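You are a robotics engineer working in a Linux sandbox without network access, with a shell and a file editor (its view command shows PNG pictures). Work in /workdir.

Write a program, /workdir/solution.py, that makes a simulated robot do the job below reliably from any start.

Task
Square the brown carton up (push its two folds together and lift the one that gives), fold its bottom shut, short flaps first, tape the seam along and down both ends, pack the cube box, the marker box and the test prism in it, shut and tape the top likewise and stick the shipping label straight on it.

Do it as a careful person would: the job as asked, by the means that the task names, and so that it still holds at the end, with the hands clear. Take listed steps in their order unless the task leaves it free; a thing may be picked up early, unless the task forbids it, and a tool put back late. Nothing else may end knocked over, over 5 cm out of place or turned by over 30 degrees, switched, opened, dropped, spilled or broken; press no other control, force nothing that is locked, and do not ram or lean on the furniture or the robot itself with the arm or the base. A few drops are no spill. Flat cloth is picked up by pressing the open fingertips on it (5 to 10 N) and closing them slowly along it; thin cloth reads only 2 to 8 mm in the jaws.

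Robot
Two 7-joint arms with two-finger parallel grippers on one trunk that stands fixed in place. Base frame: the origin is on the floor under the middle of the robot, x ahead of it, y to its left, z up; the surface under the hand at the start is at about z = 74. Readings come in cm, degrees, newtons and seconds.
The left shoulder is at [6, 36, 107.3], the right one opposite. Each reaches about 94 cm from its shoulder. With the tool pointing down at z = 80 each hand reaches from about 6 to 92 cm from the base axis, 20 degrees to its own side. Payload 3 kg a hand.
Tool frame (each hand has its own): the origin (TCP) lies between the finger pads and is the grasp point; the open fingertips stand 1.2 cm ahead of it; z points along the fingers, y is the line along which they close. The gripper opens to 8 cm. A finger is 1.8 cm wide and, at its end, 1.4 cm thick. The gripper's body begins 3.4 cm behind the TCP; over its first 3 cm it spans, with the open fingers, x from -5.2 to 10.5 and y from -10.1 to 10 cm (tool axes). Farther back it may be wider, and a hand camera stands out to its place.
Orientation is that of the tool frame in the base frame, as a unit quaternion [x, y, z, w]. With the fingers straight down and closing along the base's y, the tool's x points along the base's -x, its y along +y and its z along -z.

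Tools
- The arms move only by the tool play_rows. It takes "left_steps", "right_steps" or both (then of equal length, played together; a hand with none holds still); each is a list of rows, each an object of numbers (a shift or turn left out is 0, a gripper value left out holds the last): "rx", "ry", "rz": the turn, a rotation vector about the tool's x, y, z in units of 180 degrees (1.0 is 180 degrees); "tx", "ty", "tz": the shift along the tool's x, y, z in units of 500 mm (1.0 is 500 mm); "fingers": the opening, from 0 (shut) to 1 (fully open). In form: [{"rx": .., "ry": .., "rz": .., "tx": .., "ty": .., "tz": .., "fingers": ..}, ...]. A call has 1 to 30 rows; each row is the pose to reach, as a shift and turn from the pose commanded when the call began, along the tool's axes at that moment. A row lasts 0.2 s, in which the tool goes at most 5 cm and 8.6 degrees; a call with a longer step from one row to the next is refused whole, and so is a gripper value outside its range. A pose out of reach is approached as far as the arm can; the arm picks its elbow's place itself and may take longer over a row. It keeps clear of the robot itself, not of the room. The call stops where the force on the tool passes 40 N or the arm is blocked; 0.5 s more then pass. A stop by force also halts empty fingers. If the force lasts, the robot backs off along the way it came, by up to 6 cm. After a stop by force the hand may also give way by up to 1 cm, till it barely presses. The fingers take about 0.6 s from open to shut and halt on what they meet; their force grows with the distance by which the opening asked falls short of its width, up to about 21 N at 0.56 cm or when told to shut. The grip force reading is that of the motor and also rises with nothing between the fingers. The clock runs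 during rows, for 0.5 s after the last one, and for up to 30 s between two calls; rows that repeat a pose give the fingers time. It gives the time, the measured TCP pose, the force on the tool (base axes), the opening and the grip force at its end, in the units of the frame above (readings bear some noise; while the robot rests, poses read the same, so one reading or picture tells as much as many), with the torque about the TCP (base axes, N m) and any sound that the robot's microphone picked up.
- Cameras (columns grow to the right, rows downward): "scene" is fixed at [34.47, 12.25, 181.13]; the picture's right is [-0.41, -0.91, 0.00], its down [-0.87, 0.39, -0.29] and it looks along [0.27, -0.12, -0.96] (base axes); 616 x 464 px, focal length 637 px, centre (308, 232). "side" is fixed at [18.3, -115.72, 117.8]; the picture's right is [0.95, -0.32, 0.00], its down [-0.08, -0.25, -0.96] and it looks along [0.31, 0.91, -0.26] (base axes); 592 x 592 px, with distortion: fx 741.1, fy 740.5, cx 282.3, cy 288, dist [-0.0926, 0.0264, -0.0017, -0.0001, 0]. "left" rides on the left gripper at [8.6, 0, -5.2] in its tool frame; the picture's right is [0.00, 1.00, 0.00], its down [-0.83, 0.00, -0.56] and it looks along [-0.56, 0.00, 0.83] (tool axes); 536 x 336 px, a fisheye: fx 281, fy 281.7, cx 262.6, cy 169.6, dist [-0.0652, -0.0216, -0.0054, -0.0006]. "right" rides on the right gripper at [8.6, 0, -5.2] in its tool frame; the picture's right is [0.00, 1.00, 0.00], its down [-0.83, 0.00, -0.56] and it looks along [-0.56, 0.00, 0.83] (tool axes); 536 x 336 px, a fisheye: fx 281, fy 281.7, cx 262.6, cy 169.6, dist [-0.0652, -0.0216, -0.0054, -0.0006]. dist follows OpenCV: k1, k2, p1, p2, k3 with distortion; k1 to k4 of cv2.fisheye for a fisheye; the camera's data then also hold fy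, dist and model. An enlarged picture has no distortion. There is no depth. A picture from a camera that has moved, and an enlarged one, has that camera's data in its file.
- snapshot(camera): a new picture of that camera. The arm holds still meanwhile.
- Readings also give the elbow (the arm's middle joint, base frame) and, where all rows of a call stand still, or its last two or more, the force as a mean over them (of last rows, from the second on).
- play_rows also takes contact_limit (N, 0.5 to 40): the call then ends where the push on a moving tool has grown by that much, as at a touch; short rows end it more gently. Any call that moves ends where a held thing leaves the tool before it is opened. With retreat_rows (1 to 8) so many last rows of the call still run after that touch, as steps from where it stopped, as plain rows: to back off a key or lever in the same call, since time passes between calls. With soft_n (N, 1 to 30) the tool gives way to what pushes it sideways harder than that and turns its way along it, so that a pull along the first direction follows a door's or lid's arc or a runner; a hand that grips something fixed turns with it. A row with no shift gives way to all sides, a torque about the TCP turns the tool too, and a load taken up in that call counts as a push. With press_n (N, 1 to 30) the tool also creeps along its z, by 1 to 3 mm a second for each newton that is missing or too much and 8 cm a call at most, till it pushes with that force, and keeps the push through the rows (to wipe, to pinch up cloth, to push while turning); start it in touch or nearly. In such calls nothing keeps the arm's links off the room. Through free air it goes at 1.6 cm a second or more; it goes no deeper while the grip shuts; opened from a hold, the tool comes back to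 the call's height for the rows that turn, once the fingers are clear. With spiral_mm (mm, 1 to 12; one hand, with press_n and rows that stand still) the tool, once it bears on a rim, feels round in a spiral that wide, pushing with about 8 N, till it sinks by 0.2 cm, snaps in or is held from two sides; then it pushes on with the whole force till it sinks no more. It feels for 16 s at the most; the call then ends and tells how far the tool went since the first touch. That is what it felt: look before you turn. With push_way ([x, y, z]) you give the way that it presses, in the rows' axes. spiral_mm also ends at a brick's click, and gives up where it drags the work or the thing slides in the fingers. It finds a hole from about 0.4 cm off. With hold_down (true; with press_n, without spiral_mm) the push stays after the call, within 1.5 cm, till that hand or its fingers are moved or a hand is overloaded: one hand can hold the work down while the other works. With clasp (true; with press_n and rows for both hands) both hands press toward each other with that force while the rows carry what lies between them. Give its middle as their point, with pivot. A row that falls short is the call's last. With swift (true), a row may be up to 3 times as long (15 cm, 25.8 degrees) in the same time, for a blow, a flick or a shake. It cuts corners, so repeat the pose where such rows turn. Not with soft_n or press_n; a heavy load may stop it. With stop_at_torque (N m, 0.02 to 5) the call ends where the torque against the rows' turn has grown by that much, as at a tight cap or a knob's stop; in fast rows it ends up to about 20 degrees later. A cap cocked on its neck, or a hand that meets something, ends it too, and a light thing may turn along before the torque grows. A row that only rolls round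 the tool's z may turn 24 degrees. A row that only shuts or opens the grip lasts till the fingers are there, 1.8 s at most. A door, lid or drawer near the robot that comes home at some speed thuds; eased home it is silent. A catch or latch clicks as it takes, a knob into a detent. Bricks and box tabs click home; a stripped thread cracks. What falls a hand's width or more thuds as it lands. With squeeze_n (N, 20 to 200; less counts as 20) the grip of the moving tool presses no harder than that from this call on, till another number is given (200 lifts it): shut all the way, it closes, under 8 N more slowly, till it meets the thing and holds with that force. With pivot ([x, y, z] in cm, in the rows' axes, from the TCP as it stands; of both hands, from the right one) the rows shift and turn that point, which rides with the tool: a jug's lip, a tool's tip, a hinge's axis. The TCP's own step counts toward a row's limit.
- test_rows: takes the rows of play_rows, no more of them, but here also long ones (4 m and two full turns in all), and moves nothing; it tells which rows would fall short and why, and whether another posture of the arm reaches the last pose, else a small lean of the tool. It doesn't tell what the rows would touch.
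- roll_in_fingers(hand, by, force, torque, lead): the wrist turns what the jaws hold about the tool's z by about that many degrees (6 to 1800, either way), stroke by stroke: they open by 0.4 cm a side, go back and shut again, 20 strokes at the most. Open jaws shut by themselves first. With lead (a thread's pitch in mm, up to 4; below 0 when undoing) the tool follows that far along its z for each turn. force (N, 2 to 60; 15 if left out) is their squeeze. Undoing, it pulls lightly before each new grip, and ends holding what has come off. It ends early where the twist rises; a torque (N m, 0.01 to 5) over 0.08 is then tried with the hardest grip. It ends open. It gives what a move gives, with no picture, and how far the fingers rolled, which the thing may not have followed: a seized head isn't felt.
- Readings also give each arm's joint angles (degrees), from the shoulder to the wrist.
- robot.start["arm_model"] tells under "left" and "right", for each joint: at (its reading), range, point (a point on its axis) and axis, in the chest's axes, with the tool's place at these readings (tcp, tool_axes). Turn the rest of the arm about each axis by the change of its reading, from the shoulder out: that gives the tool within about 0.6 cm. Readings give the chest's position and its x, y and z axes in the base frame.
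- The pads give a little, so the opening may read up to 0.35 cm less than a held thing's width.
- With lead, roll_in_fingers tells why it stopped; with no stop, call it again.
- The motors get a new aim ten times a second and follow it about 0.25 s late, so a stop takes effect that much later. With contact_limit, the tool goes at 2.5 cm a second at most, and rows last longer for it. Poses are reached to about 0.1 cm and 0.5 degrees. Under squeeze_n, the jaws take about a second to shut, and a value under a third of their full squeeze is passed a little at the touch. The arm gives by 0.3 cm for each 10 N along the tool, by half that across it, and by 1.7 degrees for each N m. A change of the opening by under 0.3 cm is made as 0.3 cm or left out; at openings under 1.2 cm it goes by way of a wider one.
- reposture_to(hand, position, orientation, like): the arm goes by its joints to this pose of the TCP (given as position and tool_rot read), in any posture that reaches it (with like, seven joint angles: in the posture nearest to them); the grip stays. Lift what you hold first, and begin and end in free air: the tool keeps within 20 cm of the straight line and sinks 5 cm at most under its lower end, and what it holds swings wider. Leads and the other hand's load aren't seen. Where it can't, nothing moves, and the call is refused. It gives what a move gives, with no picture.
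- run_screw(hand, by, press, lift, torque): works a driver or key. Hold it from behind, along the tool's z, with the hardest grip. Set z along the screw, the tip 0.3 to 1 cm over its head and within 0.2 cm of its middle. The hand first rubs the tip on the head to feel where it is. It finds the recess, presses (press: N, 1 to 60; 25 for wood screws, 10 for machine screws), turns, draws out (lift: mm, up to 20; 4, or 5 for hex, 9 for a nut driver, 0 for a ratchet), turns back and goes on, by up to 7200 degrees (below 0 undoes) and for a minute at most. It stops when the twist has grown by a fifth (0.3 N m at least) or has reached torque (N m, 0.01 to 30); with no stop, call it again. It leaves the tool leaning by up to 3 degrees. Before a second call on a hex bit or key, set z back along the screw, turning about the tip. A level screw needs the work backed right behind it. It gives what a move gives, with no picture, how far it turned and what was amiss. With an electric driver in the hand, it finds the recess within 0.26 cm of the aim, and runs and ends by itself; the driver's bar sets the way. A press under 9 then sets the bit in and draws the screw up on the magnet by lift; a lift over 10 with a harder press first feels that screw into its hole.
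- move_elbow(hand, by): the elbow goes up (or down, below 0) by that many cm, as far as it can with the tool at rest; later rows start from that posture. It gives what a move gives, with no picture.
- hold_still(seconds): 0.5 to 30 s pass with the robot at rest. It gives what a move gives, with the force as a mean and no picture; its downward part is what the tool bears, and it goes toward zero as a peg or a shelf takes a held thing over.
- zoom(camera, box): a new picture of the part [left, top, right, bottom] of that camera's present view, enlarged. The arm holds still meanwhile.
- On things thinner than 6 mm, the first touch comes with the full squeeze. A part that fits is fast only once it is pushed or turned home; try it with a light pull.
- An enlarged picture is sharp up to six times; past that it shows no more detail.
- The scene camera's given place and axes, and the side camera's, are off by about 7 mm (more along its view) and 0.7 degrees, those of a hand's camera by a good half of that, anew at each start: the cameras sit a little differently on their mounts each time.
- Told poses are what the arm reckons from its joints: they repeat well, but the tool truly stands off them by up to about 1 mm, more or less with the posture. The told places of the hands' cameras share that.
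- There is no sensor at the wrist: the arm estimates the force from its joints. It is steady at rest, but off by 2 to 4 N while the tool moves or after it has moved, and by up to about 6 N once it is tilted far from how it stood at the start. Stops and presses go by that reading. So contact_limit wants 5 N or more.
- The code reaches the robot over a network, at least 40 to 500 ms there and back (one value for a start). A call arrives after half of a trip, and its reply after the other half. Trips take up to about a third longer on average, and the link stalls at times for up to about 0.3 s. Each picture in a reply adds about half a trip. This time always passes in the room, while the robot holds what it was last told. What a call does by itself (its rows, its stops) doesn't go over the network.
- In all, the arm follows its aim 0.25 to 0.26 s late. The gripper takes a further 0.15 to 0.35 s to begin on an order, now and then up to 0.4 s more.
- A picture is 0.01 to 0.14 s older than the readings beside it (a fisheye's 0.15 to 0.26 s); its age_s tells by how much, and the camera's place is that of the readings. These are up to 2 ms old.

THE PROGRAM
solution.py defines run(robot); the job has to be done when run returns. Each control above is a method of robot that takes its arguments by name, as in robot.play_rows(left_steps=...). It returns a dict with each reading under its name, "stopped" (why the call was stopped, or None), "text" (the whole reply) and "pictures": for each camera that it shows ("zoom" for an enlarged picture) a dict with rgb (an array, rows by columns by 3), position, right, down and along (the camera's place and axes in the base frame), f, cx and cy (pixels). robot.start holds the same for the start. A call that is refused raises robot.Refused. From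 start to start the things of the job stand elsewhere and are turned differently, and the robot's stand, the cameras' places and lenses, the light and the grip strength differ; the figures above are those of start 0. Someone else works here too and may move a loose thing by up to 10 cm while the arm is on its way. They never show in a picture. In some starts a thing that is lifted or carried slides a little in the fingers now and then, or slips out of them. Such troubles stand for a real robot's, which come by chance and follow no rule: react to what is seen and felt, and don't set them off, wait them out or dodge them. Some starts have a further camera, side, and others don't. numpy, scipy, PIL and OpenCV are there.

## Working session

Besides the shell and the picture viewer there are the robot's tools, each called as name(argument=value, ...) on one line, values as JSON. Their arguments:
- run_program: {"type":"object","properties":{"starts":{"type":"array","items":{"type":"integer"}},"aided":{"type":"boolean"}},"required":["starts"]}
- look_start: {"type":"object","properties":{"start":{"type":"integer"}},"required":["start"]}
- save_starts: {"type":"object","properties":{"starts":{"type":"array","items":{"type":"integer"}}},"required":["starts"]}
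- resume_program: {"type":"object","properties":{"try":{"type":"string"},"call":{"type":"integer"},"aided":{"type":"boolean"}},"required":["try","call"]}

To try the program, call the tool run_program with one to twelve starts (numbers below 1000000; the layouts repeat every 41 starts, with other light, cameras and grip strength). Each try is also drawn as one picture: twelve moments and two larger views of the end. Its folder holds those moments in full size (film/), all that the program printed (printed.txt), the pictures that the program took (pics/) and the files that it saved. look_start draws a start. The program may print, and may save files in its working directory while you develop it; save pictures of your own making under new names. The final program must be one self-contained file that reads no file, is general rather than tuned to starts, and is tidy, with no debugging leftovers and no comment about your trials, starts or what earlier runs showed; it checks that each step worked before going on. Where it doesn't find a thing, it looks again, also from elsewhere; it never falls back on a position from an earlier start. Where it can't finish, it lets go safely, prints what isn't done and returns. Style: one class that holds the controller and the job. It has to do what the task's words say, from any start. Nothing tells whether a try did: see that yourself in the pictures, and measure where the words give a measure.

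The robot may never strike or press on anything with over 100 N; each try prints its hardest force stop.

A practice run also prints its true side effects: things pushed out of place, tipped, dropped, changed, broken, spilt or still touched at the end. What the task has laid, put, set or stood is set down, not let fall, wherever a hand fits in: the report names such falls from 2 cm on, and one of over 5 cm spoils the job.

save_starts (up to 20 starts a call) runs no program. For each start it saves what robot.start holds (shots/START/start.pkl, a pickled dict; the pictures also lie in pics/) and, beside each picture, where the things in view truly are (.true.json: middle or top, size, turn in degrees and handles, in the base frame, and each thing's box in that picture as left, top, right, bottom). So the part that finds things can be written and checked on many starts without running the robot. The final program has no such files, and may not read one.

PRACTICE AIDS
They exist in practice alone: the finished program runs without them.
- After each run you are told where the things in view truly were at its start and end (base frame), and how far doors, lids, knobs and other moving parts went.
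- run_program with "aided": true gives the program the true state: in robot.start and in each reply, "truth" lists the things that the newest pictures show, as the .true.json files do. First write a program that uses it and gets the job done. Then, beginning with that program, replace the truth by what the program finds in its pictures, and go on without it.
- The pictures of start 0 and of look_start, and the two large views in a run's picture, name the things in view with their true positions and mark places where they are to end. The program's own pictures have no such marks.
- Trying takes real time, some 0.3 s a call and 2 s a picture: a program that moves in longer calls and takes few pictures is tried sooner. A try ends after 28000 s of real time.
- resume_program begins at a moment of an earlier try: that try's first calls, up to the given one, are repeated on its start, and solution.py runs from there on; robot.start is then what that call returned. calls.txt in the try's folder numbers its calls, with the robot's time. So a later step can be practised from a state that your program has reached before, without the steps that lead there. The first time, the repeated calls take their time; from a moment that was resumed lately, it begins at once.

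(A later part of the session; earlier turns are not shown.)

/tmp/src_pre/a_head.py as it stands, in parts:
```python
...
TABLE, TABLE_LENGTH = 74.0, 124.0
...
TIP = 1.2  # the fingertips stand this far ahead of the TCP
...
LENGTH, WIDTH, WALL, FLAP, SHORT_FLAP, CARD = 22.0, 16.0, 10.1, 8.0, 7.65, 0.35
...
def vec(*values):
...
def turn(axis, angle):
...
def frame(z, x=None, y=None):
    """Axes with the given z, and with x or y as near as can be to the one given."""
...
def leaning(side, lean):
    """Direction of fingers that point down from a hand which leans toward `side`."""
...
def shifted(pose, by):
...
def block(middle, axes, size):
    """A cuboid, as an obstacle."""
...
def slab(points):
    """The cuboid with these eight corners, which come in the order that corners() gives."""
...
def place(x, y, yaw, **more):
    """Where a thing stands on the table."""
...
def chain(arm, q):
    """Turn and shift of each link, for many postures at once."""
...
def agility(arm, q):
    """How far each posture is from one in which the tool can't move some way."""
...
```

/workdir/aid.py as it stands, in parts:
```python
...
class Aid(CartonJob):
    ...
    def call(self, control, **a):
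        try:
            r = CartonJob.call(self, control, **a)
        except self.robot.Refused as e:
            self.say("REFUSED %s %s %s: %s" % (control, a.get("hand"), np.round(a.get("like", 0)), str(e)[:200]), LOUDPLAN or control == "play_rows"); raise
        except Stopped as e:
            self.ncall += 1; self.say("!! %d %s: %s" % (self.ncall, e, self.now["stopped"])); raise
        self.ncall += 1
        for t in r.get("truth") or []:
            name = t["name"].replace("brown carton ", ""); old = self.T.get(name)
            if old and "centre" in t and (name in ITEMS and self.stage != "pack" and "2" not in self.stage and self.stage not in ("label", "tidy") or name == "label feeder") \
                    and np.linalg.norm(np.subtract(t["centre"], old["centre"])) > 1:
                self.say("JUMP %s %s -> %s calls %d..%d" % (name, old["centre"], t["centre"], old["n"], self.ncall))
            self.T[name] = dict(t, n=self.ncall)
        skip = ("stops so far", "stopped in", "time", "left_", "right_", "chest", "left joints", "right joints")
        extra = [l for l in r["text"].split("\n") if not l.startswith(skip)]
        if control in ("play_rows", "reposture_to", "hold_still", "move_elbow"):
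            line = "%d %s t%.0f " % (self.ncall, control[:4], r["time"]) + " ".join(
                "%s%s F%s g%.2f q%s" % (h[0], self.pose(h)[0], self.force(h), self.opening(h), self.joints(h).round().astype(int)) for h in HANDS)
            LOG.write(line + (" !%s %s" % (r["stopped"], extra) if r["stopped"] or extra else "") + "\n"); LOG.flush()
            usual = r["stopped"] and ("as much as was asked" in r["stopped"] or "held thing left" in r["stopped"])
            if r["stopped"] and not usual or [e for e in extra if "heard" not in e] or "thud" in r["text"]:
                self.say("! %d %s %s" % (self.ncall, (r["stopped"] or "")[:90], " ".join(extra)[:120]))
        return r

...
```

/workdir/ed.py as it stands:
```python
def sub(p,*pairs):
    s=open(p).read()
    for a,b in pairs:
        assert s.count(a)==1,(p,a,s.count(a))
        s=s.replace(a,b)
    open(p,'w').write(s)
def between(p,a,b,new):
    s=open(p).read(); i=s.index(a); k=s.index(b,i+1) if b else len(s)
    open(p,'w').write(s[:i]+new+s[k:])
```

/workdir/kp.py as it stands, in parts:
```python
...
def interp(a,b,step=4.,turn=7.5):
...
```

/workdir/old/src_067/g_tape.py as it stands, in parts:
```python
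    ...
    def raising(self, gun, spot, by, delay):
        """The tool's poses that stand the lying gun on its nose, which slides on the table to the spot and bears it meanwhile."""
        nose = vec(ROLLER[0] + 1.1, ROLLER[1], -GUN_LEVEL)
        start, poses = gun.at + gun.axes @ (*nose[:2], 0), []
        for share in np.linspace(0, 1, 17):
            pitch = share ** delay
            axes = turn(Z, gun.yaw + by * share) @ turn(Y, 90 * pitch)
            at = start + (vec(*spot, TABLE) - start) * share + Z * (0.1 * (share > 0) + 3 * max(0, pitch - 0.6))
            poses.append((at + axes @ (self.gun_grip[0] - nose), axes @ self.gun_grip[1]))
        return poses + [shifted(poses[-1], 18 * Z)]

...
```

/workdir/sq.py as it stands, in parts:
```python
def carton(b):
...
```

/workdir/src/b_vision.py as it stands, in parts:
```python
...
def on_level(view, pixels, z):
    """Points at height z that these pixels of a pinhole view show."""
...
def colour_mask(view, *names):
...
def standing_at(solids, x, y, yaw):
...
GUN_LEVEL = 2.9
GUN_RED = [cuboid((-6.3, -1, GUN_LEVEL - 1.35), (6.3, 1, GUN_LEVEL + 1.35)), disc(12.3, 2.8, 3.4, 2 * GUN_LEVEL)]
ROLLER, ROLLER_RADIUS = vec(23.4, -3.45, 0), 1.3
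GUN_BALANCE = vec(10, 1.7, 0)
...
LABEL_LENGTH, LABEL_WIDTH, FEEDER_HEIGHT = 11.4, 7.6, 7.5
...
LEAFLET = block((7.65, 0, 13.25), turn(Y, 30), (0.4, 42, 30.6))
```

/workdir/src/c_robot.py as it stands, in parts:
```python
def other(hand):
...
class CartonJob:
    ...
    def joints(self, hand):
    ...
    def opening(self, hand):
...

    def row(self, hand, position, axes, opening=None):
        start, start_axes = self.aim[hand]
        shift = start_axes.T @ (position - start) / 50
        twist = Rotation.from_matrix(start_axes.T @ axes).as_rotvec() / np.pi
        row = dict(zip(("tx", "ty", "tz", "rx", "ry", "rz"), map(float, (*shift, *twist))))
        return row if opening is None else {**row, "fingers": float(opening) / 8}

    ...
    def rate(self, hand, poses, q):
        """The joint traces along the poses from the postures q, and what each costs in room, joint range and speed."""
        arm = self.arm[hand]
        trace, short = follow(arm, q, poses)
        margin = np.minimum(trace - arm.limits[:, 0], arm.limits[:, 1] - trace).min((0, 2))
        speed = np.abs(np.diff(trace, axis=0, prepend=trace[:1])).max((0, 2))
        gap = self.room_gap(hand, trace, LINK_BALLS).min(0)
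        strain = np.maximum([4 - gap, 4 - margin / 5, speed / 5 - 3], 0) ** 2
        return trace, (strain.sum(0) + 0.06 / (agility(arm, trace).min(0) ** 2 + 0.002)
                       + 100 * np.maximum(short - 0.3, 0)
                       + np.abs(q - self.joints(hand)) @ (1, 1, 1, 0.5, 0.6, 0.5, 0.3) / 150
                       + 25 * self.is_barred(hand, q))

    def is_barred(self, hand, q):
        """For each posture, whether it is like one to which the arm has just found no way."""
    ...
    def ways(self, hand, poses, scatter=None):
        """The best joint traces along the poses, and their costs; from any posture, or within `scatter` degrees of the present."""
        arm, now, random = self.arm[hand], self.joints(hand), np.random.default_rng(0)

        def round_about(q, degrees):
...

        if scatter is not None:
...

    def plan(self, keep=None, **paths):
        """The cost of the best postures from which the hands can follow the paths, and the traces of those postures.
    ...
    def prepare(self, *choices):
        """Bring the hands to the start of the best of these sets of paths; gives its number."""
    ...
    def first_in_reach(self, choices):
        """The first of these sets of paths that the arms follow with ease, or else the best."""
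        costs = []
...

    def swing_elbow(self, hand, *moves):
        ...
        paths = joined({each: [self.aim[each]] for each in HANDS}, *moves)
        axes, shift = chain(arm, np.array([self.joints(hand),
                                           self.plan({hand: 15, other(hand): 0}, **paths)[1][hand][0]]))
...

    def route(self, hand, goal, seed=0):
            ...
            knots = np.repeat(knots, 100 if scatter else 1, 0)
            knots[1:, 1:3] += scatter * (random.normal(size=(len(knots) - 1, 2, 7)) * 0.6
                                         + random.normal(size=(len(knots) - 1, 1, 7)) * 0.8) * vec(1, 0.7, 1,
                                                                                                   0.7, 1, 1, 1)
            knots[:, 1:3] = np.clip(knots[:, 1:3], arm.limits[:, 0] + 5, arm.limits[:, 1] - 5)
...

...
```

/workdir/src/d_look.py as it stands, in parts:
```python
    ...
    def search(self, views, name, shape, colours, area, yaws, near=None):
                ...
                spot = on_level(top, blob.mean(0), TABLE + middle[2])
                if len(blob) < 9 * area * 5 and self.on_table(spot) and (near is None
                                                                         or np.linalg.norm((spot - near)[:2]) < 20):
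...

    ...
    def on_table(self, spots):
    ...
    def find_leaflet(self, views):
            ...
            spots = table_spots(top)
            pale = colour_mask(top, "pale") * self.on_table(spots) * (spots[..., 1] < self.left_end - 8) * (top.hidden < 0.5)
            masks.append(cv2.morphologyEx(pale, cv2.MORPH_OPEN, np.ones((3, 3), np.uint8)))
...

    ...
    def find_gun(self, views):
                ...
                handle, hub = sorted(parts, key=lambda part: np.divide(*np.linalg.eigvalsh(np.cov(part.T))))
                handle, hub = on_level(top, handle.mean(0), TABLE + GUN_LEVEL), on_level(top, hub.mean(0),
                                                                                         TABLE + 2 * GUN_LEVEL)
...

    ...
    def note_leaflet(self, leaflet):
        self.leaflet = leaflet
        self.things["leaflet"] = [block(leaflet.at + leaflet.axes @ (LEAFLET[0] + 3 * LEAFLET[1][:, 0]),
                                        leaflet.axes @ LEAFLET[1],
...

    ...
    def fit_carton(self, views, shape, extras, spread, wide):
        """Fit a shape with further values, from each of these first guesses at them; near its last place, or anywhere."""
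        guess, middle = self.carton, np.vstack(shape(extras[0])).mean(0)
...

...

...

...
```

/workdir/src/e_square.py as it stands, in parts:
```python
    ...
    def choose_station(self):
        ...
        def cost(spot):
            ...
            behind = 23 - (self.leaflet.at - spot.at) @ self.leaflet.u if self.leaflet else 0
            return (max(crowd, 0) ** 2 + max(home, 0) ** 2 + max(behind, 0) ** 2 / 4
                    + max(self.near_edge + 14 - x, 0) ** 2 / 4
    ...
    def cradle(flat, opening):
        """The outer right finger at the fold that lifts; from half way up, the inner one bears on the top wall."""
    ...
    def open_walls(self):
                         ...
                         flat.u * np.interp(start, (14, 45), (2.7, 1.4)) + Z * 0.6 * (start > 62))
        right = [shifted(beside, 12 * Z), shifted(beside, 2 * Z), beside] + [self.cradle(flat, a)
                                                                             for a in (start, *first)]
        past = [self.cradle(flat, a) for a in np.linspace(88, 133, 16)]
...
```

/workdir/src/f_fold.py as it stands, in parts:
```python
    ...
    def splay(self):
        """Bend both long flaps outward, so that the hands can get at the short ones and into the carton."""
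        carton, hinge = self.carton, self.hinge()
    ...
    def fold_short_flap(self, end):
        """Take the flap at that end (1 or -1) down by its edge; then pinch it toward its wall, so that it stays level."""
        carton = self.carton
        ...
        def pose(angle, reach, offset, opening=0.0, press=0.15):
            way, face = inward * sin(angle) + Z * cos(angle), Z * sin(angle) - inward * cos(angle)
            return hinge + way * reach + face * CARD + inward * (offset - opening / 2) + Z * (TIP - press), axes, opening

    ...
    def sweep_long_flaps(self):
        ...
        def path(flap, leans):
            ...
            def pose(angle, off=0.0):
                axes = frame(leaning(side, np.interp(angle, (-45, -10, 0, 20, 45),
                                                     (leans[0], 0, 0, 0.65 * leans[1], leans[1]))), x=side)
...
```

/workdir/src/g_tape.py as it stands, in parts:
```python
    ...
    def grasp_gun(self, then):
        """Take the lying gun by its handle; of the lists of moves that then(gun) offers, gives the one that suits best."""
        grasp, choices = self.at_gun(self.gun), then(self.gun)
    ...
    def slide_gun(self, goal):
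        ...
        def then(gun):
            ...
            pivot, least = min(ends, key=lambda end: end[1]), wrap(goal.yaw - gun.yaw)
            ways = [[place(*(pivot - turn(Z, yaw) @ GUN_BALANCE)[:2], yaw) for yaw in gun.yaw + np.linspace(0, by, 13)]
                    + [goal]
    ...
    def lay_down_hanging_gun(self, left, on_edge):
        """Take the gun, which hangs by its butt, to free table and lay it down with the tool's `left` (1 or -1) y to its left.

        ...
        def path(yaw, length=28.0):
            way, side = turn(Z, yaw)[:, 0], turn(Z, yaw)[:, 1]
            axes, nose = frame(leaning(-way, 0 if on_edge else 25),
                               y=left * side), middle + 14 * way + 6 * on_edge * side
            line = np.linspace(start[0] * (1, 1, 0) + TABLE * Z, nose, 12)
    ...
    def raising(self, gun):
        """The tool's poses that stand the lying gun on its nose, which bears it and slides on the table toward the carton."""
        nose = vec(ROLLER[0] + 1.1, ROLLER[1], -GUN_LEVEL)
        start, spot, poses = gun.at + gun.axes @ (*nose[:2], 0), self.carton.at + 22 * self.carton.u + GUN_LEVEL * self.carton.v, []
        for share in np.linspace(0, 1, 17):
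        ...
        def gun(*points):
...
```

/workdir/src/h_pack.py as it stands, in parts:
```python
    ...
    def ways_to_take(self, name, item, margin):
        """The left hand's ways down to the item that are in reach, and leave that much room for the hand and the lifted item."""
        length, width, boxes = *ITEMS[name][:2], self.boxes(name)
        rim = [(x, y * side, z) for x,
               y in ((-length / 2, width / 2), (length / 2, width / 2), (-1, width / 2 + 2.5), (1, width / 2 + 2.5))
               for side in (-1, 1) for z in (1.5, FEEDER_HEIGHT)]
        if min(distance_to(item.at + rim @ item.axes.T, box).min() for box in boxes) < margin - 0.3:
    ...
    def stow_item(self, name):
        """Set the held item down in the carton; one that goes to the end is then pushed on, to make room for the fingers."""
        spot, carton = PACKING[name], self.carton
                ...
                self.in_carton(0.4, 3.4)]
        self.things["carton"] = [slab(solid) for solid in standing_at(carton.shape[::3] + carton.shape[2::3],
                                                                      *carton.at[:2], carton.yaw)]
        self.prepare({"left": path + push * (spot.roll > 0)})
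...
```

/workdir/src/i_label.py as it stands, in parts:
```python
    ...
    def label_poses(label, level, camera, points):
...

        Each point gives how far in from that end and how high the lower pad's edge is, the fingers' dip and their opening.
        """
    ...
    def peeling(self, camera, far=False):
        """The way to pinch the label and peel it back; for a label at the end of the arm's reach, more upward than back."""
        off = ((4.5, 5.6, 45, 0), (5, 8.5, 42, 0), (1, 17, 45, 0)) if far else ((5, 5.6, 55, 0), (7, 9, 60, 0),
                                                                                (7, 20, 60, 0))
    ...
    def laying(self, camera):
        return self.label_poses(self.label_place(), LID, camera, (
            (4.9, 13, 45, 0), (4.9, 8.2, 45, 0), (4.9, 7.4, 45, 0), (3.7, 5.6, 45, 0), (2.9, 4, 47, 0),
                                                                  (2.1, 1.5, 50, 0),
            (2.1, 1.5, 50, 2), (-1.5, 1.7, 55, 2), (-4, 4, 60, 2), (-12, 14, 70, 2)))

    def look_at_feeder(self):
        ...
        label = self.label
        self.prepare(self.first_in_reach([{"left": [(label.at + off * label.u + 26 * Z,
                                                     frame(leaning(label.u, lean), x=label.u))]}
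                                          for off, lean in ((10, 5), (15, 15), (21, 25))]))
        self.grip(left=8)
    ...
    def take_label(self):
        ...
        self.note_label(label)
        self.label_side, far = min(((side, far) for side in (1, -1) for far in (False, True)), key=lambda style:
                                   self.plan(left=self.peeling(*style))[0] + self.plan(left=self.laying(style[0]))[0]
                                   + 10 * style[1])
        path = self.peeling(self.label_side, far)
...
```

```bash
cd /workdir; sed -n 229,236p src/b_vision.py; python - <<'E'
from ed import *
import re
def rs(path,a,b,new):
    s=open(path).read(); i=s.index(a); k=s.index(b,i)+len(b); open(path,'w').write(s[:i]+new+s[k:])
c,d,e,f,g,h,i=['src/'+n for n in 'c_robot.py d_look.py e_square.py f_fold.py g_tape.py h_pack.py i_label.py'.split()]
rs(c,'return trace, (strain.sum(0)','is_barred(hand, q))','''stiffness = 0.06 / (agility(arm, trace).min(0) ** 2 + 0.002)
        detour = np.abs(q - self.joints(hand)) @ (1, 1, 1, 0.5, 0.6, 0.5, 0.3) / 150 + 25 * self.is_barred(hand, q)
        return trace, strain.sum(0) + stiffness + 100 * np.maximum(short - 0.3, 0) + detour''')
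rs(c,'axes, shift = chain(arm, np.array([self.joints(hand),','[0]]))','''best = self.plan({hand: 15, other(hand): 0}, **paths)[1][hand][0]
        axes, shift = chain(arm, np.array([self.joints(hand), best]))''')
rs(c,'knots[1:, 1:3] += scatter','1, 1, 1)','''own, shared = (random.normal(size=(len(knots) - 1, count, 7)) for count in (2, 1))
            knots[1:, 1:3] += scatter * (0.6 * own + 0.8 * shared) * vec(1, 0.7, 1, 0.7, 1, 1, 1)''')
rs(c,'"""The best joint traces along','present."""','"""The best joint traces along the poses and their costs; `scatter` keeps them near the present posture."""')
rs(d,'if len(blob) < 9 * area * 5','< 20):','''close = near is None or np.linalg.norm((spot - near)[:2]) < 20
                if close and len(blob) < 9 * area * 5 and self.on_table(spot):''')
rs(d,'handle, hub = on_level(top, handle','2 * GUN_LEVEL)','''handle = on_level(top, handle.mean(0), TABLE + GUN_LEVEL)
                hub = on_level(top, hub.mean(0), TABLE + 2 * GUN_LEVEL)''')
rs(d,'self.things["leaflet"] = [','30.6))]','''middle = leaflet.at + leaflet.axes @ (LEAFLET[0] + 3 * LEAFLET[1][:, 0])
        self.things["leaflet"] = [block(middle, leaflet.axes @ LEAFLET[1], (6, 42, 30.6))]''')
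rs(d,'pale = colour_mask(top, "pale")','< 0.5)','pale = colour_mask(top, "pale") * self.on_table(spots) * self.on_table(spots + 7 * Y) * (top.hidden < 0.5)')
rs(d,'"""Fit a shape with further','"""\n','"""Fit a shape, from each first guess at its further values; near its last place, or anywhere if `wide`."""\n')
rs(e,'return (max(crowd, 0)','/ 30)','''edge = self.near_edge + 14 - x
            reach = (x - 54) ** 2 / 60 + ((x - 54) / 7) ** 4 + (y + 13 - 0.75 * max(x - 54, 0)) ** 2 / 30
            return np.maximum([crowd, home, behind / 2, edge / 2], 0) ** 2 @ np.ones(4) + reach'''.replace('np.maximum([crowd, home, behind / 2, edge / 2], 0) ** 2 @ np.ones(4)','sum(max(lack, 0) ** 2 for lack in (crowd, home, behind / 2, edge / 2))'))
rs(e,'right = [shifted(beside, 12 * Z)','*first)]','''right = [shifted(beside, 12 * Z), shifted(beside, 2 * Z), beside,
                 *(self.cradle(flat, a) for a in (start, *first))]''')
rs(f,'axes = frame(leaning(side, np.interp(angle, (-45','x=side)','''lean = np.interp(angle, (-45, -10, 0, 20, 45), (leans[0], 0, 0, 0.65 * leans[1], leans[1]))
                axes = frame(leaning(side, lean), x=side)''')
rs(f,'"""Take the flap at that end','level."""','"""Take the flap at that end (1 or -1) down by its edge; then pinch it to its wall, so that it stays level."""')
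rs(f,'return hinge + way * reach + face * CARD','axes, opening','''touch = hinge + way * reach + face * CARD
            return touch + inward * (offset - opening / 2) + Z * (TIP - press), axes, opening''')
rs(g,'ways = [[place(*(pivot','< 270]','''turns = [gun.yaw + np.linspace(0, by, 13) for by in (least, least - 360 * np.sign(least)) if abs(by) < 270]
            ways = [[place(*(pivot - turn(Z, yaw) @ GUN_BALANCE)[:2], yaw) for yaw in yaws] + [goal] for yaws in turns]''')
rs(g,'axes, nose = frame(','on_edge * side','''axes = frame(leaning(-way, 0 if on_edge else 25), y=left * side)
            nose = middle + 14 * way + 6 * on_edge * side''')
rs(g,'"""Take the lying gun by its handle','best."""','"""Take the lying gun by its handle; gives the list of moves that suits best, of those from then(gun)."""')
rs(g,'"""Take the gun, which hangs','to its left.','"""Lay the gun, which hangs by its butt, on free table, with the tool\'s y to its left (1) or right (-1).')
rs(g,'"""The tool\'s poses that stand','carton."""','"""The tool\'s poses that stand the lying gun on its nose, which slides on the table toward the carton."""')
rs(g,'start, spot, poses = gun.at','.v, []','''start, poses = gun.at + gun.axes @ (*nose[:2], 0), []
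        spot = self.carton.at + 22 * self.carton.u + GUN_LEVEL * self.carton.v''')
rs(h,'"""The left hand\'s ways down','item."""','"""The left hand\'s ways down to the item that are in reach and leave that much room for hand and item."""')
rs(h,'rim = [(x, y * side, z)','FEEDER_HEIGHT)]','''half_rim = ((-length / 2, width / 2), (length / 2, width / 2), (-1, width / 2 + 2.5), (1, width / 2 + 2.5))
        rim = [(x, y * side, z) for x, y in half_rim for side in (-1, 1) for z in (1.5, FEEDER_HEIGHT)]''')
rs(h,'"""Set the held item down','fingers."""','"""Set the held item down in the carton; one that goes to the end is pushed on, to make room for the next."""')
rs(h,'self.things["carton"] = [slab','carton.yaw)]','''solids = standing_at(carton.shape[::3] + carton.shape[2::3], *carton.at[:2], carton.yaw)
        self.things["carton"] = [slab(solid) for solid in solids]''')
rs(i,'Each point gives','opening.','Each point gives how far in from that end and how high the lower pad\'s edge is, the dip and the opening.')
rs(i,'"""The way to pinch the label','back."""','"""The way to pinch the label and peel it back; at the end of the arm\'s reach, more upward than back."""')
rs(i,'off = ((4.5, 5.6','60, 0))','''upward = ((4.5, 5.6, 45, 0), (5, 8.5, 42, 0), (1, 17, 45, 0))
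        off = upward if far else ((5, 5.6, 55, 0), (7, 9, 60, 0), (7, 20, 60, 0))''')
rs(i,'(4.9, 13, 45, 0)','(2.1, 1.5, 50, 2),','''(4.9, 13, 45, 0), (4.9, 8.2, 45, 0), (4.9, 7.4, 45, 0), (3.7, 5.6, 45, 0), (2.9, 4, 47, 0),
            (2.1, 1.5, 50, 0), (2.1, 1.5, 50, 2),''')
rs(i,'self.prepare(self.first_in_reach([{"left": [(label.at','(21, 25))]))','''poses = [(label.at + off * label.u + 26 * Z, frame(leaning(label.u, lean), x=label.u))
                 for off, lean in ((10, 5), (15, 15), (21, 25))]
        self.prepare(self.first_in_reach([{"left": [pose]} for pose in poses]))''')
rs(i,'self.label_side, far = min(','10 * style[1])','''styles = [(side, far) for side in (1, -1) for far in (False, True)]
        costs = [self.plan(left=self.peeling(side, far))[0] + self.plan(left=self.laying(side))[0] + 10 * far
                 for side, far in styles]
        self.label_side, far = styles[np.argmin(costs)]''')
E
python wrap.py; OMP_NUM_THREADS=1 python dry.py 3 7 | cut -c1-200; grep "^[37] " /tmp/d1.txt | cut -c1-200
```

```text
def gun_boxes(gun):
    """The lying gun as obstacles: handle, roll and nose."""
    parts = (((0, 0, 2.3), 0, (13, 2.4, 4.6)), ((12.6, 2.7, 2.9), 0, (10, 10, 5.8)),
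             ((12.6, 2.7, 2.9), 45, (10, 10, 5.8)),
             ((20.7, -1.8, 2.9), -25, (9, 3.6, 5.8)))
    return [block(gun.at + gun.axes @ at, gun.axes @ turn(Z, yaw), size) for at, yaw, size in parts]


3 xe 44.33333333333333 st [ 57.83 -11.  ] legs 146 cpu 34 
7 xe 49.33333333333333 st [61.33 -9.  ] legs 155 cpu 35 pack:DRAG cube [-2.  4.] 0 | pack:DRAG mark [-9.  5.] 0
3 xe 44.33333333333333 st [ 57.83 -11.  ] legs 146 cpu 36 
7 xe 49.33333333333333 st [61.33 -9.  ] legs 155 cpu 39 pack:DRAG cube [-2.  4.] 0 | pack:DRAG mark [-9.  5.] 0
```

```bash
cd /workdir; python - <<'E'
from ed import *
sub('src/b_vision.py',('''             ((12.6, 2.7, 2.9), 45, (10, 10, 5.8)),
             ((20.7''','''             ((12.6, 2.7, 2.9), 45, (10, 10, 5.8)), ((20.7'''))
sub('aid.py',('skip = ("stops so far",','skip = ("hardest press", "stops so far",'))
E
cp -r src old/src_080; ./mk quiet
```

```text
(no output)
```

run_program(starts=[42,46,73,3,7,9,10,14,15,17,18,19], aided=true)

```text
start 42: the program ran to its end; ended at 1747 s after 641 calls; force stops 0; side effects: none; picture: runs/080_start42/film.png
truly, at the start (base frame, cm): brown carton middle [64.1, -9.6, 74.2], turned -77.0 degrees; cube box middle [60.9, 10.4, 75.5], turned 113.0 degrees; brown carton inside top [59.8, -10.7, 82.3], turned -77.0 degrees; marker box middle [77.4, 16.1, 75.7], turned -13.0 degrees; test prism middle [61.5, 29.4, 75.8], turned 125.0 degrees; shipping label middle [75.8, 30.3, 81.5], turned -108.0 degrees; brown carton back bottom flap middle [58.9, -27.3, 75.1], turned to 0.0 degrees (shut 90.0, open 0.0); brown carton right bottom flap middle [60.0, -30.1, 74.5], turned to -0.0 degrees (shut 90.0, open 0.0); brown carton back wall middle [67.8, -25.2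, 75.1], turned to 178.0 degrees (shut 90.0, open 0.0); brown carton front bottom flap middle [55.2, -11.7, 74.2], turned to 0.0 degrees (shut 90.0, open 0.0); brown carton right wall middle [68.5, -28.2, 74.5], turned to 2.0 degrees (shut 90.0, open 0.0); brown carton left bottom flap middle [54.9, -8.7, 74.8], turned to 0.0 degrees (shut 90.0, open 0.0); brown carton left wall middle [63.4, -6.7, 74.8], turned to 2.0 degrees (shut 90.0, open 0.0); brown carton back top flap middle [76.7, -23.1, 75.1], turned to 0.0 degrees (shut 90.0, open 0.0); brown carton right top flap middle [77.0, -26.1, 74.5], turned to -0.0 degrees (shut 90.0, open 0.0); brown carton front top flap middle [73.0, -7.5, 74.2], turned to 0.0 degrees (shut 90.0, open 0.0)
truly, at the end (base frame, cm): brown carton middle [67.3, -10.5, 79.3], turned -70.0 degrees; cube box middle [58.2, -5.8, 76.2], turned 16.0 degrees; brown carton inside top [59.6, -13.3, 74.8], turned -70.0 degrees; marker box middle [59.1, -13.9, 76.3], turned -170.0 degrees; test prism middle [58.4, -15.3, 79.7], turned -79.0 degrees; shipping label middle [63.1, -12.1, 84.5], turned -160.0 degrees; brown carton right top flap middle [62.0, -20.2, 83.8], turned to 91.1 degrees (shut 90.0, open 0.0); brown carton back top flap middle [55.9, -15.1, 84.3], turned to 89.9 degrees (shut 90.0, open 0.0); brown carton left top flap middle [57.3, -6.8, 83.9], turned to 89.9 degrees (shut 90.0, open 0.0); brown carton left wall middle [55.8, -3.0, 79.2], turned to 88.3 degrees (shut 90.0, open 0.0); brown carton back wall middle [52.0, -16.5, 79.2], turned to 91.7 degrees (shut 90.0, open 0.0); brown carton right wall middle [63.4, -24.0, 79.2], turned to 88.3 degrees (shut 90.0, open 0.0); brown carton front top flap middle [63.4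, -11.9, 84.3], turned to 90.2 degrees (shut 90.0, open 0.0); brown carton right bottom flap middle [62.0, -20.2, 74.6], turned to 89.7 degrees (shut 90.0, open 0.0)
truly, parts that move: brown carton back bottom flap turns from 90 (shut) to 0 (open) degrees: 0 at the start, -90.6 to 90.3 on the way, 89.9 at the end; brown carton right bottom flap turns from 90 (shut) to 0 (open) degrees: -0 at the start, -0 to 151 on the way, 89.7 at the end; brown carton back wall turns from 90 (shut) to 0 (open) degrees: 178 at the start, 45 to 178 on the way, 91.7 at the end; brown carton front bottom flap turns from 90 (shut) to 0 (open) degrees: 0 at the start, -89.9 to 90.4 on the way, 89.9 at the end; brown carton right wall turns from 90 (shut) to 0 (open) degrees: 2 at the start, 2 to 135 on the way, 88.3 at the end; brown carton left bottom flap turns from 90 (shut) to 0 (open) degrees: 0 at the start, 0 to 153.1 on the way, 89.7 at the end; brown carton left wall turns from 90 (shut) to 0 (open) degrees: 2 at the start, 2 to 135 on the way, 88.3 at the end; brown carton back top flap turns from 90 (shut) to 0 (open) degrees: 0 at the start, -89.9 to 90.3 on the way, 89.9 at the end
! 288  the left wrist leant on something, up to 13 N
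! 289  the left wrist leant on something, up to 12 N
! 398  left hand out of reach, approached as far as the arm can: row 10 (row 10: the arm would meet the other arm; short by 0.5
STOPPED 398 in sweep_long_flaps: a move was stopped (a pose is out of reach)
! 446  left hand out of reach, approached as far as the arm can: row 10 (row 10: the arm would meet the other arm; short by 0.4
STOPPED 446 in sweep_long_flaps: a move was stopped (a pose is out of reach)
skew -0.0 true [-0.1  3.6 10.5] 0
done: survey 11, room 41, square 57, stand 74, splay 84, short 113, long 127, tape 192, turn 249, pack 361, short2 392, long2 526, tape2 588, label 626, tidy 641

start 46: the program ran to its end; ended at 1391 s after 584 calls; force stops 0; side effects: none; picture: runs/080_start46/film.png
truly, at the start (base frame, cm): brown carton middle [57.9, -16.7, 74.2], turned -106.0 degrees; cube box middle [51.6, 9.0, 75.5], turned 46.0 degrees; brown carton inside top [53.6, -15.4, 82.3], turned -106.0 degrees; marker box middle [62.2, 37.2, 75.7], turned -66.0 degrees; test prism middle [52.4, 21.7, 75.8], turned 83.0 degrees; shipping label middle [65.4, 10.0, 81.5], turned -70.0 degrees; label feeder middle [67.8, 10.9, 77.7], turned -70.0 degrees; brown carton back bottom flap middle [44.7, -29.5, 75.1], turned to 0.0 degrees (shut 90.0, open 0.0); brown carton front bottom flap middle [49.1, -14.1, 74.2], turned to 0.0 degrees (shut 90.0, open 0.0); brown carton left bottom flap middle [50.3, -11.4, 74.8], turned to 0.0 degrees (shut 90.0, open 0.0); brown carton back wall middle [53.5, -32.0, 75.1], turned to 178.0 degrees (shut 90.0, open 0.0); brown carton left wall middle [58.7, -13.8, 74.8], turned to 2.0 degrees (shut 90.0, open 0.0); brown carton right bottom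 flap middle [44.2, -32.5, 74.5], turned to -0.0 degrees (shut 90.0, open 0.0); brown carton right wall middle [52.6, -35.0, 74.5], turned to 2.0 degrees (shut 90.0, open 0.0); brown carton back top flap middle [62.2, -34.6, 75.1], turned to 0.0 degrees (shut 90.0, open 0.0); brown carton left top flap middle [67.1, -16.2, 74.8], turned to 0.0 degrees (shut 90.0, open 0.0)
truly, at the end (base frame, cm): brown carton middle [59.4, -12.6, 79.3], turned -71.0 degrees; cube box middle [48.7, -7.8, 76.2], turned 21.0 degrees; brown carton inside top [51.6, -15.2, 74.8], turned -71.0 degrees; marker box middle [51.3, -15.5, 76.2], turned 10.0 degrees; test prism middle [51.3, -14.5, 79.7], turned 100.0 degrees; shipping label middle [55.3, -14.0, 84.5], turned -161.0 degrees; brown carton right top flap middle [53.9, -22.2, 83.9], turned to 89.9 degrees (shut 90.0, open 0.0); brown carton back top flap middle [47.9, -17.0, 84.3], turned to 89.9 degrees (shut 90.0, open 0.0); brown carton left top flap middle [49.5, -8.7, 83.9], turned to 89.9 degrees (shut 90.0, open 0.0); brown carton left wall middle [48.1, -4.9, 79.2], turned to 88.2 degrees (shut 90.0, open 0.0); brown carton back wall middle [44.1, -18.4, 79.2], turned to 91.8 degrees (shut 90.0, open 0.0); brown carton right wall middle [55.4, -26.0, 79.2], turned to 88.2 degrees (shut 90.0, open 0.0); brown carton front top flap middle [55.5, -13.9, 84.3], turned to 90.2 degrees (shut 90.0, open 0.0)
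truly, parts that move: brown carton back bottom flap turns from 90 (shut) to 0 (open) degrees: 0 at the start, -93.6 to 90.3 on the way, 89.9 at the end; brown carton front bottom flap turns from 90 (shut) to 0 (open) degrees: 0 at the start, -90.2 to 90.3 on the way, 89.9 at the end; brown carton left bottom flap turns from 90 (shut) to 0 (open) degrees: 0 at the start, 0 to 150.2 on the way, 89.7 at the end; brown carton back wall turns from 90 (shut) to 0 (open) degrees: 178 at the start, 45 to 178 on the way, 91.8 at the end; brown carton left wall turns from 90 (shut) to 0 (open) degrees: 2 at the start, 2 to 135 on the way, 88.2 at the end; brown carton right bottom flap turns from 90 (shut) to 0 (open) degrees: -0 at the start, -0.1 to 149.8 on the way, 89.7 at the end; brown carton right wall turns from 90 (shut) to 0 (open) degrees: 2 at the start, 2 to 135 on the way, 88.2 at the end; brown carton back top flap turns from 90 (shut) to 0 (open) degrees: 0 at the start, -89.2 to 90.3 on the way, 89.9 at the end
STOPPED 305 in take_item: the marker box is not in the hand
!! 469 the tape gun slipped out of the hand: stopped in row 19 (right hand): the held thing left the tool; the commanded pose is now the measured one
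STOPPED 469 in lay_tape: the tape gun slipped out of the hand
skew -0.2 true [-0.1  3.8 10.5] 0
done: survey 11, room 44, square 60, stand 99, splay 109, short 137, long 150, tape 215, turn 246, pack 359, short2 390, long2 420, tape2 531, label 565, tidy 584

start 73: the program ran to its end; ended at 699 s after 287 calls; force stops 0; side effects: none; picture: runs/080_start73/film.png
truly, at the start (base frame, cm): brown carton middle [65.8, -11.7, 74.2], turned -83.0 degrees; cube box middle [74.1, 17.3, 75.5], turned -98.0 degrees; brown carton inside top [61.3, -12.2, 82.3], turned -83.0 degrees; marker box middle [75.9, 32.8, 75.7], turned -88.0 degrees; test prism middle [65.5, 27.9, 75.8], turned -67.0 degrees; shipping label middle [83.0, 20.0, 81.5], turned -90.0 degrees; brown carton back bottom flap middle [58.6, -28.6, 75.1], turned to 0.0 degrees (shut 90.0, open 0.0); brown carton back wall middle [67.7, -27.5, 75.1], turned to 178.0 degrees (shut 90.0, open 0.0); brown carton right bottom flap middle [59.4, -31.6, 74.5], turned to -0.0 degrees (shut 90.0, open 0.0); brown carton right wall middle [68.0, -30.6, 74.5], turned to 2.0 degrees (shut 90.0, open 0.0); brown carton front bottom flap middle [56.7, -12.7, 74.2], turned to 0.0 degrees (shut 90.0, open 0.0); brown carton left bottom flap middle [56.7, -9.7, 74.8], turned to 0.0 degrees (shut 90.0, open 0.0); brown carton left wall middle [65.4, -8.7, 74.8], turned to 2.0 degrees (shut 90.0, open 0.0); brown carton back top flap middle [76.7, -26.5, 75.1], turned to 0.0 degrees (shut 90.0, open 0.0); brown carton front top flap middle [74.8, -10.6, 74.2], turned to 0.0 degrees (shut 90.0, open 0.0); brown carton left top flap middle [74.1, -7.6, 74.8], turned to 0.0 degrees (shut 90.0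, open 0.0)
truly, at the end (base frame, cm): brown carton middle [65.3, -2.1, 79.2], turned -40.0 degrees; cube box middle [74.1, 17.3, 75.5], turned -98.0 degrees; brown carton inside top [60.1, -8.4, 74.8], turned -40.0 degrees; marker box middle [75.9, 32.8, 75.7], turned -88.0 degrees; test prism middle [65.5, 27.9, 75.8], turned -67.0 degrees; shipping label middle [83.0, 20.0, 81.5], turned -90.0 degrees; brown carton left top flap middle [51.7, -1.4, 88.0], turned to -0.0 degrees (shut 90.0, open 0.0); brown carton back top flap middle [53.5, -17.3, 87.2], turned to -45.1 degrees (shut 90.0, open 0.0); brown carton front top flap middle [67.2, 0.2, 87.1], turned to -46.4 degrees (shut 90.0, open 0.0); brown carton right top flap middle [69.0, -15.7, 88.0], turned to 0.0 degrees (shut 90.0, open 0.0); brown carton left wall middle [51.7, -1.4, 79.2], turned to 87.7 degrees (shut 90.0, open 0.0); brown carton back wall middle [55.4, -15.1, 79.2], turned to 92.3 degrees (shut 90.0, open 0.0)
truly, parts that move: brown carton back bottom flap turns from 90 (shut) to 0 (open) degrees: 0 at the start, -94.5 to 90.3 on the way, 90 at the end; brown carton back wall turns from 90 (shut) to 0 (open) degrees: 178 at the start, 45 to 178 on the way, 92.3 at the end; brown carton right bottom flap turns from 90 (shut) to 0 (open) degrees: -0 at the start, -0 to 150.3 on the way, 89.8 at the end; brown carton right wall turns from 90 (shut) to 0 (open) degrees: 2 at the start, 2 to 135 on the way, 87.7 at the end; brown carton front bottom flap turns from 90 (shut) to 0 (open) degrees: 0 at the start, -90.3 to 90.3 on the way, 90.1 at the end; brown carton left bottom flap turns from 90 (shut) to 0 (open) degrees: 0 at the start, 0 to 149.7 on the way, 89.8 at the end; brown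 carton left wall turns from 90 (shut) to 0 (open) degrees: 2 at the start, 2 to 135 on the way, 87.7 at the end; brown carton back top flap turns from 90 (shut) to 0 (open) degrees: 0 at the start, -89.2 to 2.5 on the way, -45.1 at the end
FAILED in pack call 265: the arms have no posture for the next move
done: survey 11, room 32, square 48, stand 76, splay 86, short 114, long 133, tape 196, turn 255

start 3: the program ran to its end; ended at 1230 s after 500 calls; force stops 0; side effects: none; picture: runs/080_start3/film.png
truly, at the start (base frame, cm): brown carton middle [63.9, -3.4, 74.2], turned -103.0 degrees; cube box middle [50.4, 22.4, 75.5], turned -137.0 degrees; brown carton inside top [59.6, -2.4, 82.3], turned -103.0 degrees; marker box middle [62.3, 21.8, 75.7], turned 10.0 degrees; test prism middle [64.7, 32.7, 75.8], turned -98.0 degrees; shipping label middle [77.8, 23.3, 81.5], turned -125.0 degrees; brown carton back bottom flap middle [51.4, -16.9, 75.1], turned to 0.0 degrees (shut 90.0, open 0.0); brown carton right bottom flap middle [51.1, -19.9, 74.5], turned to -0.0 degrees (shut 90.0, open 0.0); brown carton back wall middle [60.3, -18.9, 75.1], turned to 178.0 degrees (shut 90.0, open 0.0); brown carton right wall middle [59.6, -21.9, 74.5], turned to 2.0 degrees (shut 90.0, open 0.0); brown carton back top flap middle [69.2, -21.0, 75.1], turned to 0.0 degrees (shut 90.0, open 0.0); brown carton right top flap middle [68.1, -23.9, 74.5], turned to -0.0 degrees (shut 90.0, open 0.0); brown carton front bottom flap middle [55.0, -1.3, 74.2], turned to 0.0 degrees (shut 90.0, open 0.0); brown carton left bottom flap middle [56.1, 1.5, 74.8], turned to 0.0 degrees (shut 90.0, open 0.0); brown carton left wall middle [64.6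, -0.4, 74.8], turned to 2.0 degrees (shut 90.0, open 0.0); brown carton front top flap middle [72.8, -5.5, 74.2], turned to 0.0 degrees (shut 90.0, open 0.0)
truly, at the end (base frame, cm): brown carton middle [60.9, -11.4, 79.3], turned -72.0 degrees; cube box middle [50.2, -6.5, 76.2], turned -161.0 degrees; brown carton inside top [53.1, -13.9, 74.8], turned -72.0 degrees; marker box middle [52.6, -14.4, 76.1], turned 9.0 degrees; test prism middle [53.1, -13.3, 79.6], turned -82.0 degrees; shipping label middle [56.7, -13.1, 84.5], turned -162.0 degrees; brown carton right top flap middle [55.2, -21.0, 83.9], turned to 89.9 degrees (shut 90.0, open 0.0); brown carton back top flap middle [49.3, -15.6, 84.3], turned to 89.9 degrees (shut 90.0, open 0.0); brown carton left top flap middle [51.1, -7.3, 83.9], turned to 89.9 degrees (shut 90.0, open 0.0); brown carton right wall middle [56.5, -24.8, 79.3], turned to 88.1 degrees (shut 90.0, open 0.0); brown carton left wall middle [49.7, -3.5, 79.3], turned to 88.1 degrees (shut 90.0, open 0.0); brown carton back wall middle [45.4, -16.9, 79.2], turned to 91.9 degrees (shut 90.0, open 0.0); brown carton front top flap middle [57.0, -12.7, 84.3], turned to 90.2 degrees (shut 90.0, open 0.0); brown carton right bottom flap middle [55.2, -21.0, 74.6], turned to 89.7 degrees (shut 90.0, open 0.0)
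truly, parts that move: brown carton back bottom flap turns from 90 (shut) to 0 (open) degrees: 0 at the start, -94.3 to 90.3 on the way, 89.9 at the end; brown carton right bottom flap turns from 90 (shut) to 0 (open) degrees: -0 at the start, -0 to 149.7 on the way, 89.7 at the end; brown carton back wall turns from 90 (shut) to 0 (open) degrees: 178 at the start, 45 to 178 on the way, 91.9 at the end; brown carton right wall turns from 90 (shut) to 0 (open) degrees: 2 at the start, 2 to 135 on the way, 88.1 at the end; brown carton back top flap turns from 90 (shut) to 0 (open) degrees: 0 at the start, -89.4 to 90.3 on the way, 89.9 at the end; brown carton right top flap turns from 90 (shut) to 0 (open) degrees: -0 at the start, -2.2 to 148.5 on the way, 89.9 at the end; brown carton front bottom flap turns from 90 (shut) to 0 (open) degrees: 0 at the start, -90.1 to 90.3 on the way, 89.9 at the end; brown carton left bottom flap turns from 90 (shut) to 0 (open) degrees: 0 at the start, 0 to 152.7 on the way, 89.7 at the end
skew -0.0 true [ 0.2  3.8 10.5] 0
done: survey 11, room 42, square 58, stand 71, splay 81, short 109, long 126, tape 188, turn 231, pack 319, short2 351, long2 381, tape2 447, label 483, tidy 500

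start 7: the program ran to its end; ended at 1460 s after 624 calls; force stops 1, the hardest at 40 N; side effects: none; picture: runs/080_start7/film.png
truly, at the start (base frame, cm): brown carton middle [71.6, -15.6, 74.2], turned -69.0 degrees; cube box middle [57.1, 12.4, 75.5], turned 123.0 degrees; brown carton inside top [67.5, -17.2, 82.3], turned -69.0 degrees; marker box middle [71.5, 9.9, 75.7], turned -45.0 degrees; test prism middle [68.3, 27.1, 75.8], turned 138.0 degrees; shipping label middle [84.6, 23.3, 81.5], turned -109.0 degrees; brown carton left bottom flap middle [62.4, -15.9, 74.8], turned to 0.0 degrees (shut 90.0, open 0.0); brown carton front bottom flap middle [63.1, -18.9, 74.2], turned to 0.0 degrees (shut 90.0, open 0.0); brown carton left wall middle [70.6, -12.8, 74.8], turned to 2.0 degrees (shut 90.0, open 0.0); brown carton back bottom flap middle [68.8, -33.8, 75.1], turned to 0.0 degrees (shut 90.0, open 0.0); brown carton right bottom flap middle [70.2, -36.5, 74.5], turned to -0.0 degrees (shut 90.0, open 0.0); brown carton back wall middle [77.3, -30.6, 75.1], turned to 178.0 degrees (shut 90.0, open 0.0); brown carton left top flap middle [78.7, -9.7, 74.8], turned to 0.0 degrees (shut 90.0, open 0.0); brown carton front top flap middle [80.2, -12.4, 74.2], turned to 0.0 degrees (shut 90.0, open 0.0); label feeder middle [87.1, 22.4, 77.7], turned -109.0 degrees; brown carton back top flap middle [85.8, -27.4, 75.1], turned to 0.0 degrees (shut 90.0, open 0.0)
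truly, at the end (base frame, cm): brown carton middle [60.0, -7.1, 79.2], turned -66.0 degrees; cube box middle [48.3, -3.9, 76.2], turned 26.0 degrees; brown carton inside top [52.5, -10.5, 74.8], turned -66.0 degrees; marker box middle [52.4, -10.7, 76.2], turned -165.0 degrees; test prism middle [52.4, -9.8, 79.7], turned -73.0 degrees; shipping label middle [56.2, -9.0, 84.5], turned -156.0 degrees; brown carton right top flap middle [55.4, -17.2, 83.8], turned to 91.2 degrees (shut 90.0, open 0.0); brown carton left top flap middle [49.8, -4.2, 83.9], turned to 89.9 degrees (shut 90.0, open 0.0); brown carton back top flap middle [48.9, -12.6, 84.3], turned to 89.9 degrees (shut 90.0, open 0.0); brown carton left wall middle [48.0, -0.5, 79.2], turned to 88.2 degrees (shut 90.0, open 0.0); brown carton right wall middle [57.2, -20.9, 79.2], turned to 88.2 degrees (shut 90.0, open 0.0); brown carton front top flap middle [56.2, -8.8, 84.3], turned to 90.2 degrees (shut 90.0, open 0.0); brown carton back wall middle [45.2, -14.3, 79.2], turned to 91.8 degrees (shut 90.0, open 0.0); brown carton right bottom flap middle [55.4, -17.2, 74.5], turned to 89.7 degrees (shut 90.0, open 0.0); brown carton left bottom flap middle [49.8, -4.2, 74.5], turned to 89.7 degrees (shut 90.0, open 0.0)
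truly, parts that move: brown carton left bottom flap turns from 90 (shut) to 0 (open) degrees: 0 at the start, 0 to 151.9 on the way, 89.7 at the end; brown carton front bottom flap turns from 90 (shut) to 0 (open) degrees: 0 at the start, -90.3 to 90.4 on the way, 90 at the end; brown carton left wall turns from 90 (shut) to 0 (open) degrees: 2 at the start, 2 to 135 on the way, 88.2 at the end; brown carton back bottom flap turns from 90 (shut) to 0 (open) degrees: 0 at the start, -93.4 to 90.3 on the way, 90 at the end; brown carton right bottom flap turns from 90 (shut) to 0 (open) degrees: -0 at the start, -0.1 to 152.2 on the way, 89.7 at the end; brown carton back wall turns from 90 (shut) to 0 (open) degrees: 178 at the start, 45 to 178 on the way, 91.8 at the end; brown carton left top flap turns from 90 (shut) to 0 (open) degrees: 0 at the start, -0.6 to 139.7 on the way, 89.9 at the end; brown carton front top flap turns from 90 (shut) to 0 (open) degrees: 0 at the start, -93.3 to 90.3 on the way, 90.2 at the end
! 309 stopped in row 11 (left hand): the force on the tool passed its limit at 40 N (the reading 
STOPPED 309 in take_item: a move was stopped (stopped in row 11 (left hand): the force on the tool passed its limit at 40 N (the readings are from after the stop); the commande
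STOPPED 396 in stow_item: a move was stopped (stopped in row 26 (left hand): the force on the tool changed by as much as was asked; the commanded pose now lies on the row's lin
skew -0.1 true [-0.   3.9 10.5] 0
done: survey 11, room 47, square 64, stand 92, splay 102, short 131, long 148, tape 212, turn 266, pack 442, short2 473, long2 508, tape2 571, label 607, tidy 624

start 9: the program ran to its end; ended at 1287 s after 507 calls; force stops 0; side effects: none; picture: runs/080_start9/film.png
truly, at the start (base frame, cm): brown carton middle [58.7, -5.8, 74.2], turned -72.0 degrees; cube box middle [54.5, 18.8, 75.5], turned -22.0 degrees; brown carton inside top [54.4, -7.2, 82.3], turned -72.0 degrees; marker box middle [70.9, 33.2, 75.7], turned 43.0 degrees; test prism middle [55.0, 33.8, 75.8], turned -29.0 degrees; shipping label middle [70.6, 19.1, 81.5], turned -126.0 degrees; brown carton back bottom flap middle [54.9, -23.8, 75.1], turned to 0.0 degrees (shut 90.0, open 0.0); brown carton front bottom flap middle [50.0, -8.6, 74.2], turned to 0.0 degrees (shut 90.0, open 0.0); brown carton left bottom flap middle [49.4, -5.6, 74.8], turned to 0.0 degrees (shut 90.0, open 0.0); brown carton right bottom flap middle [56.2, -26.6, 74.5], turned to -0.0 degrees (shut 90.0, open 0.0); brown carton back wall middle [63.6, -21.0, 75.1], turned to 178.0 degrees (shut 90.0, open 0.0); brown carton left wall middle [57.7, -2.9, 74.8], turned to 2.0 degrees (shut 90.0, open 0.0); brown carton right wall middle [64.5, -23.9, 74.5], turned to 2.0 degrees (shut 90.0, open 0.0); label feeder middle [72.7, 17.6, 77.7], turned -126.0 degrees; brown carton back top flap middle [72.3, -18.2, 75.1], turned to 0.0 degrees (shut 90.0, open 0.0); brown carton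 front top flap middle [67.4, -3.0, 74.2], turned to 0.0 degrees (shut 90.0, open 0.0)
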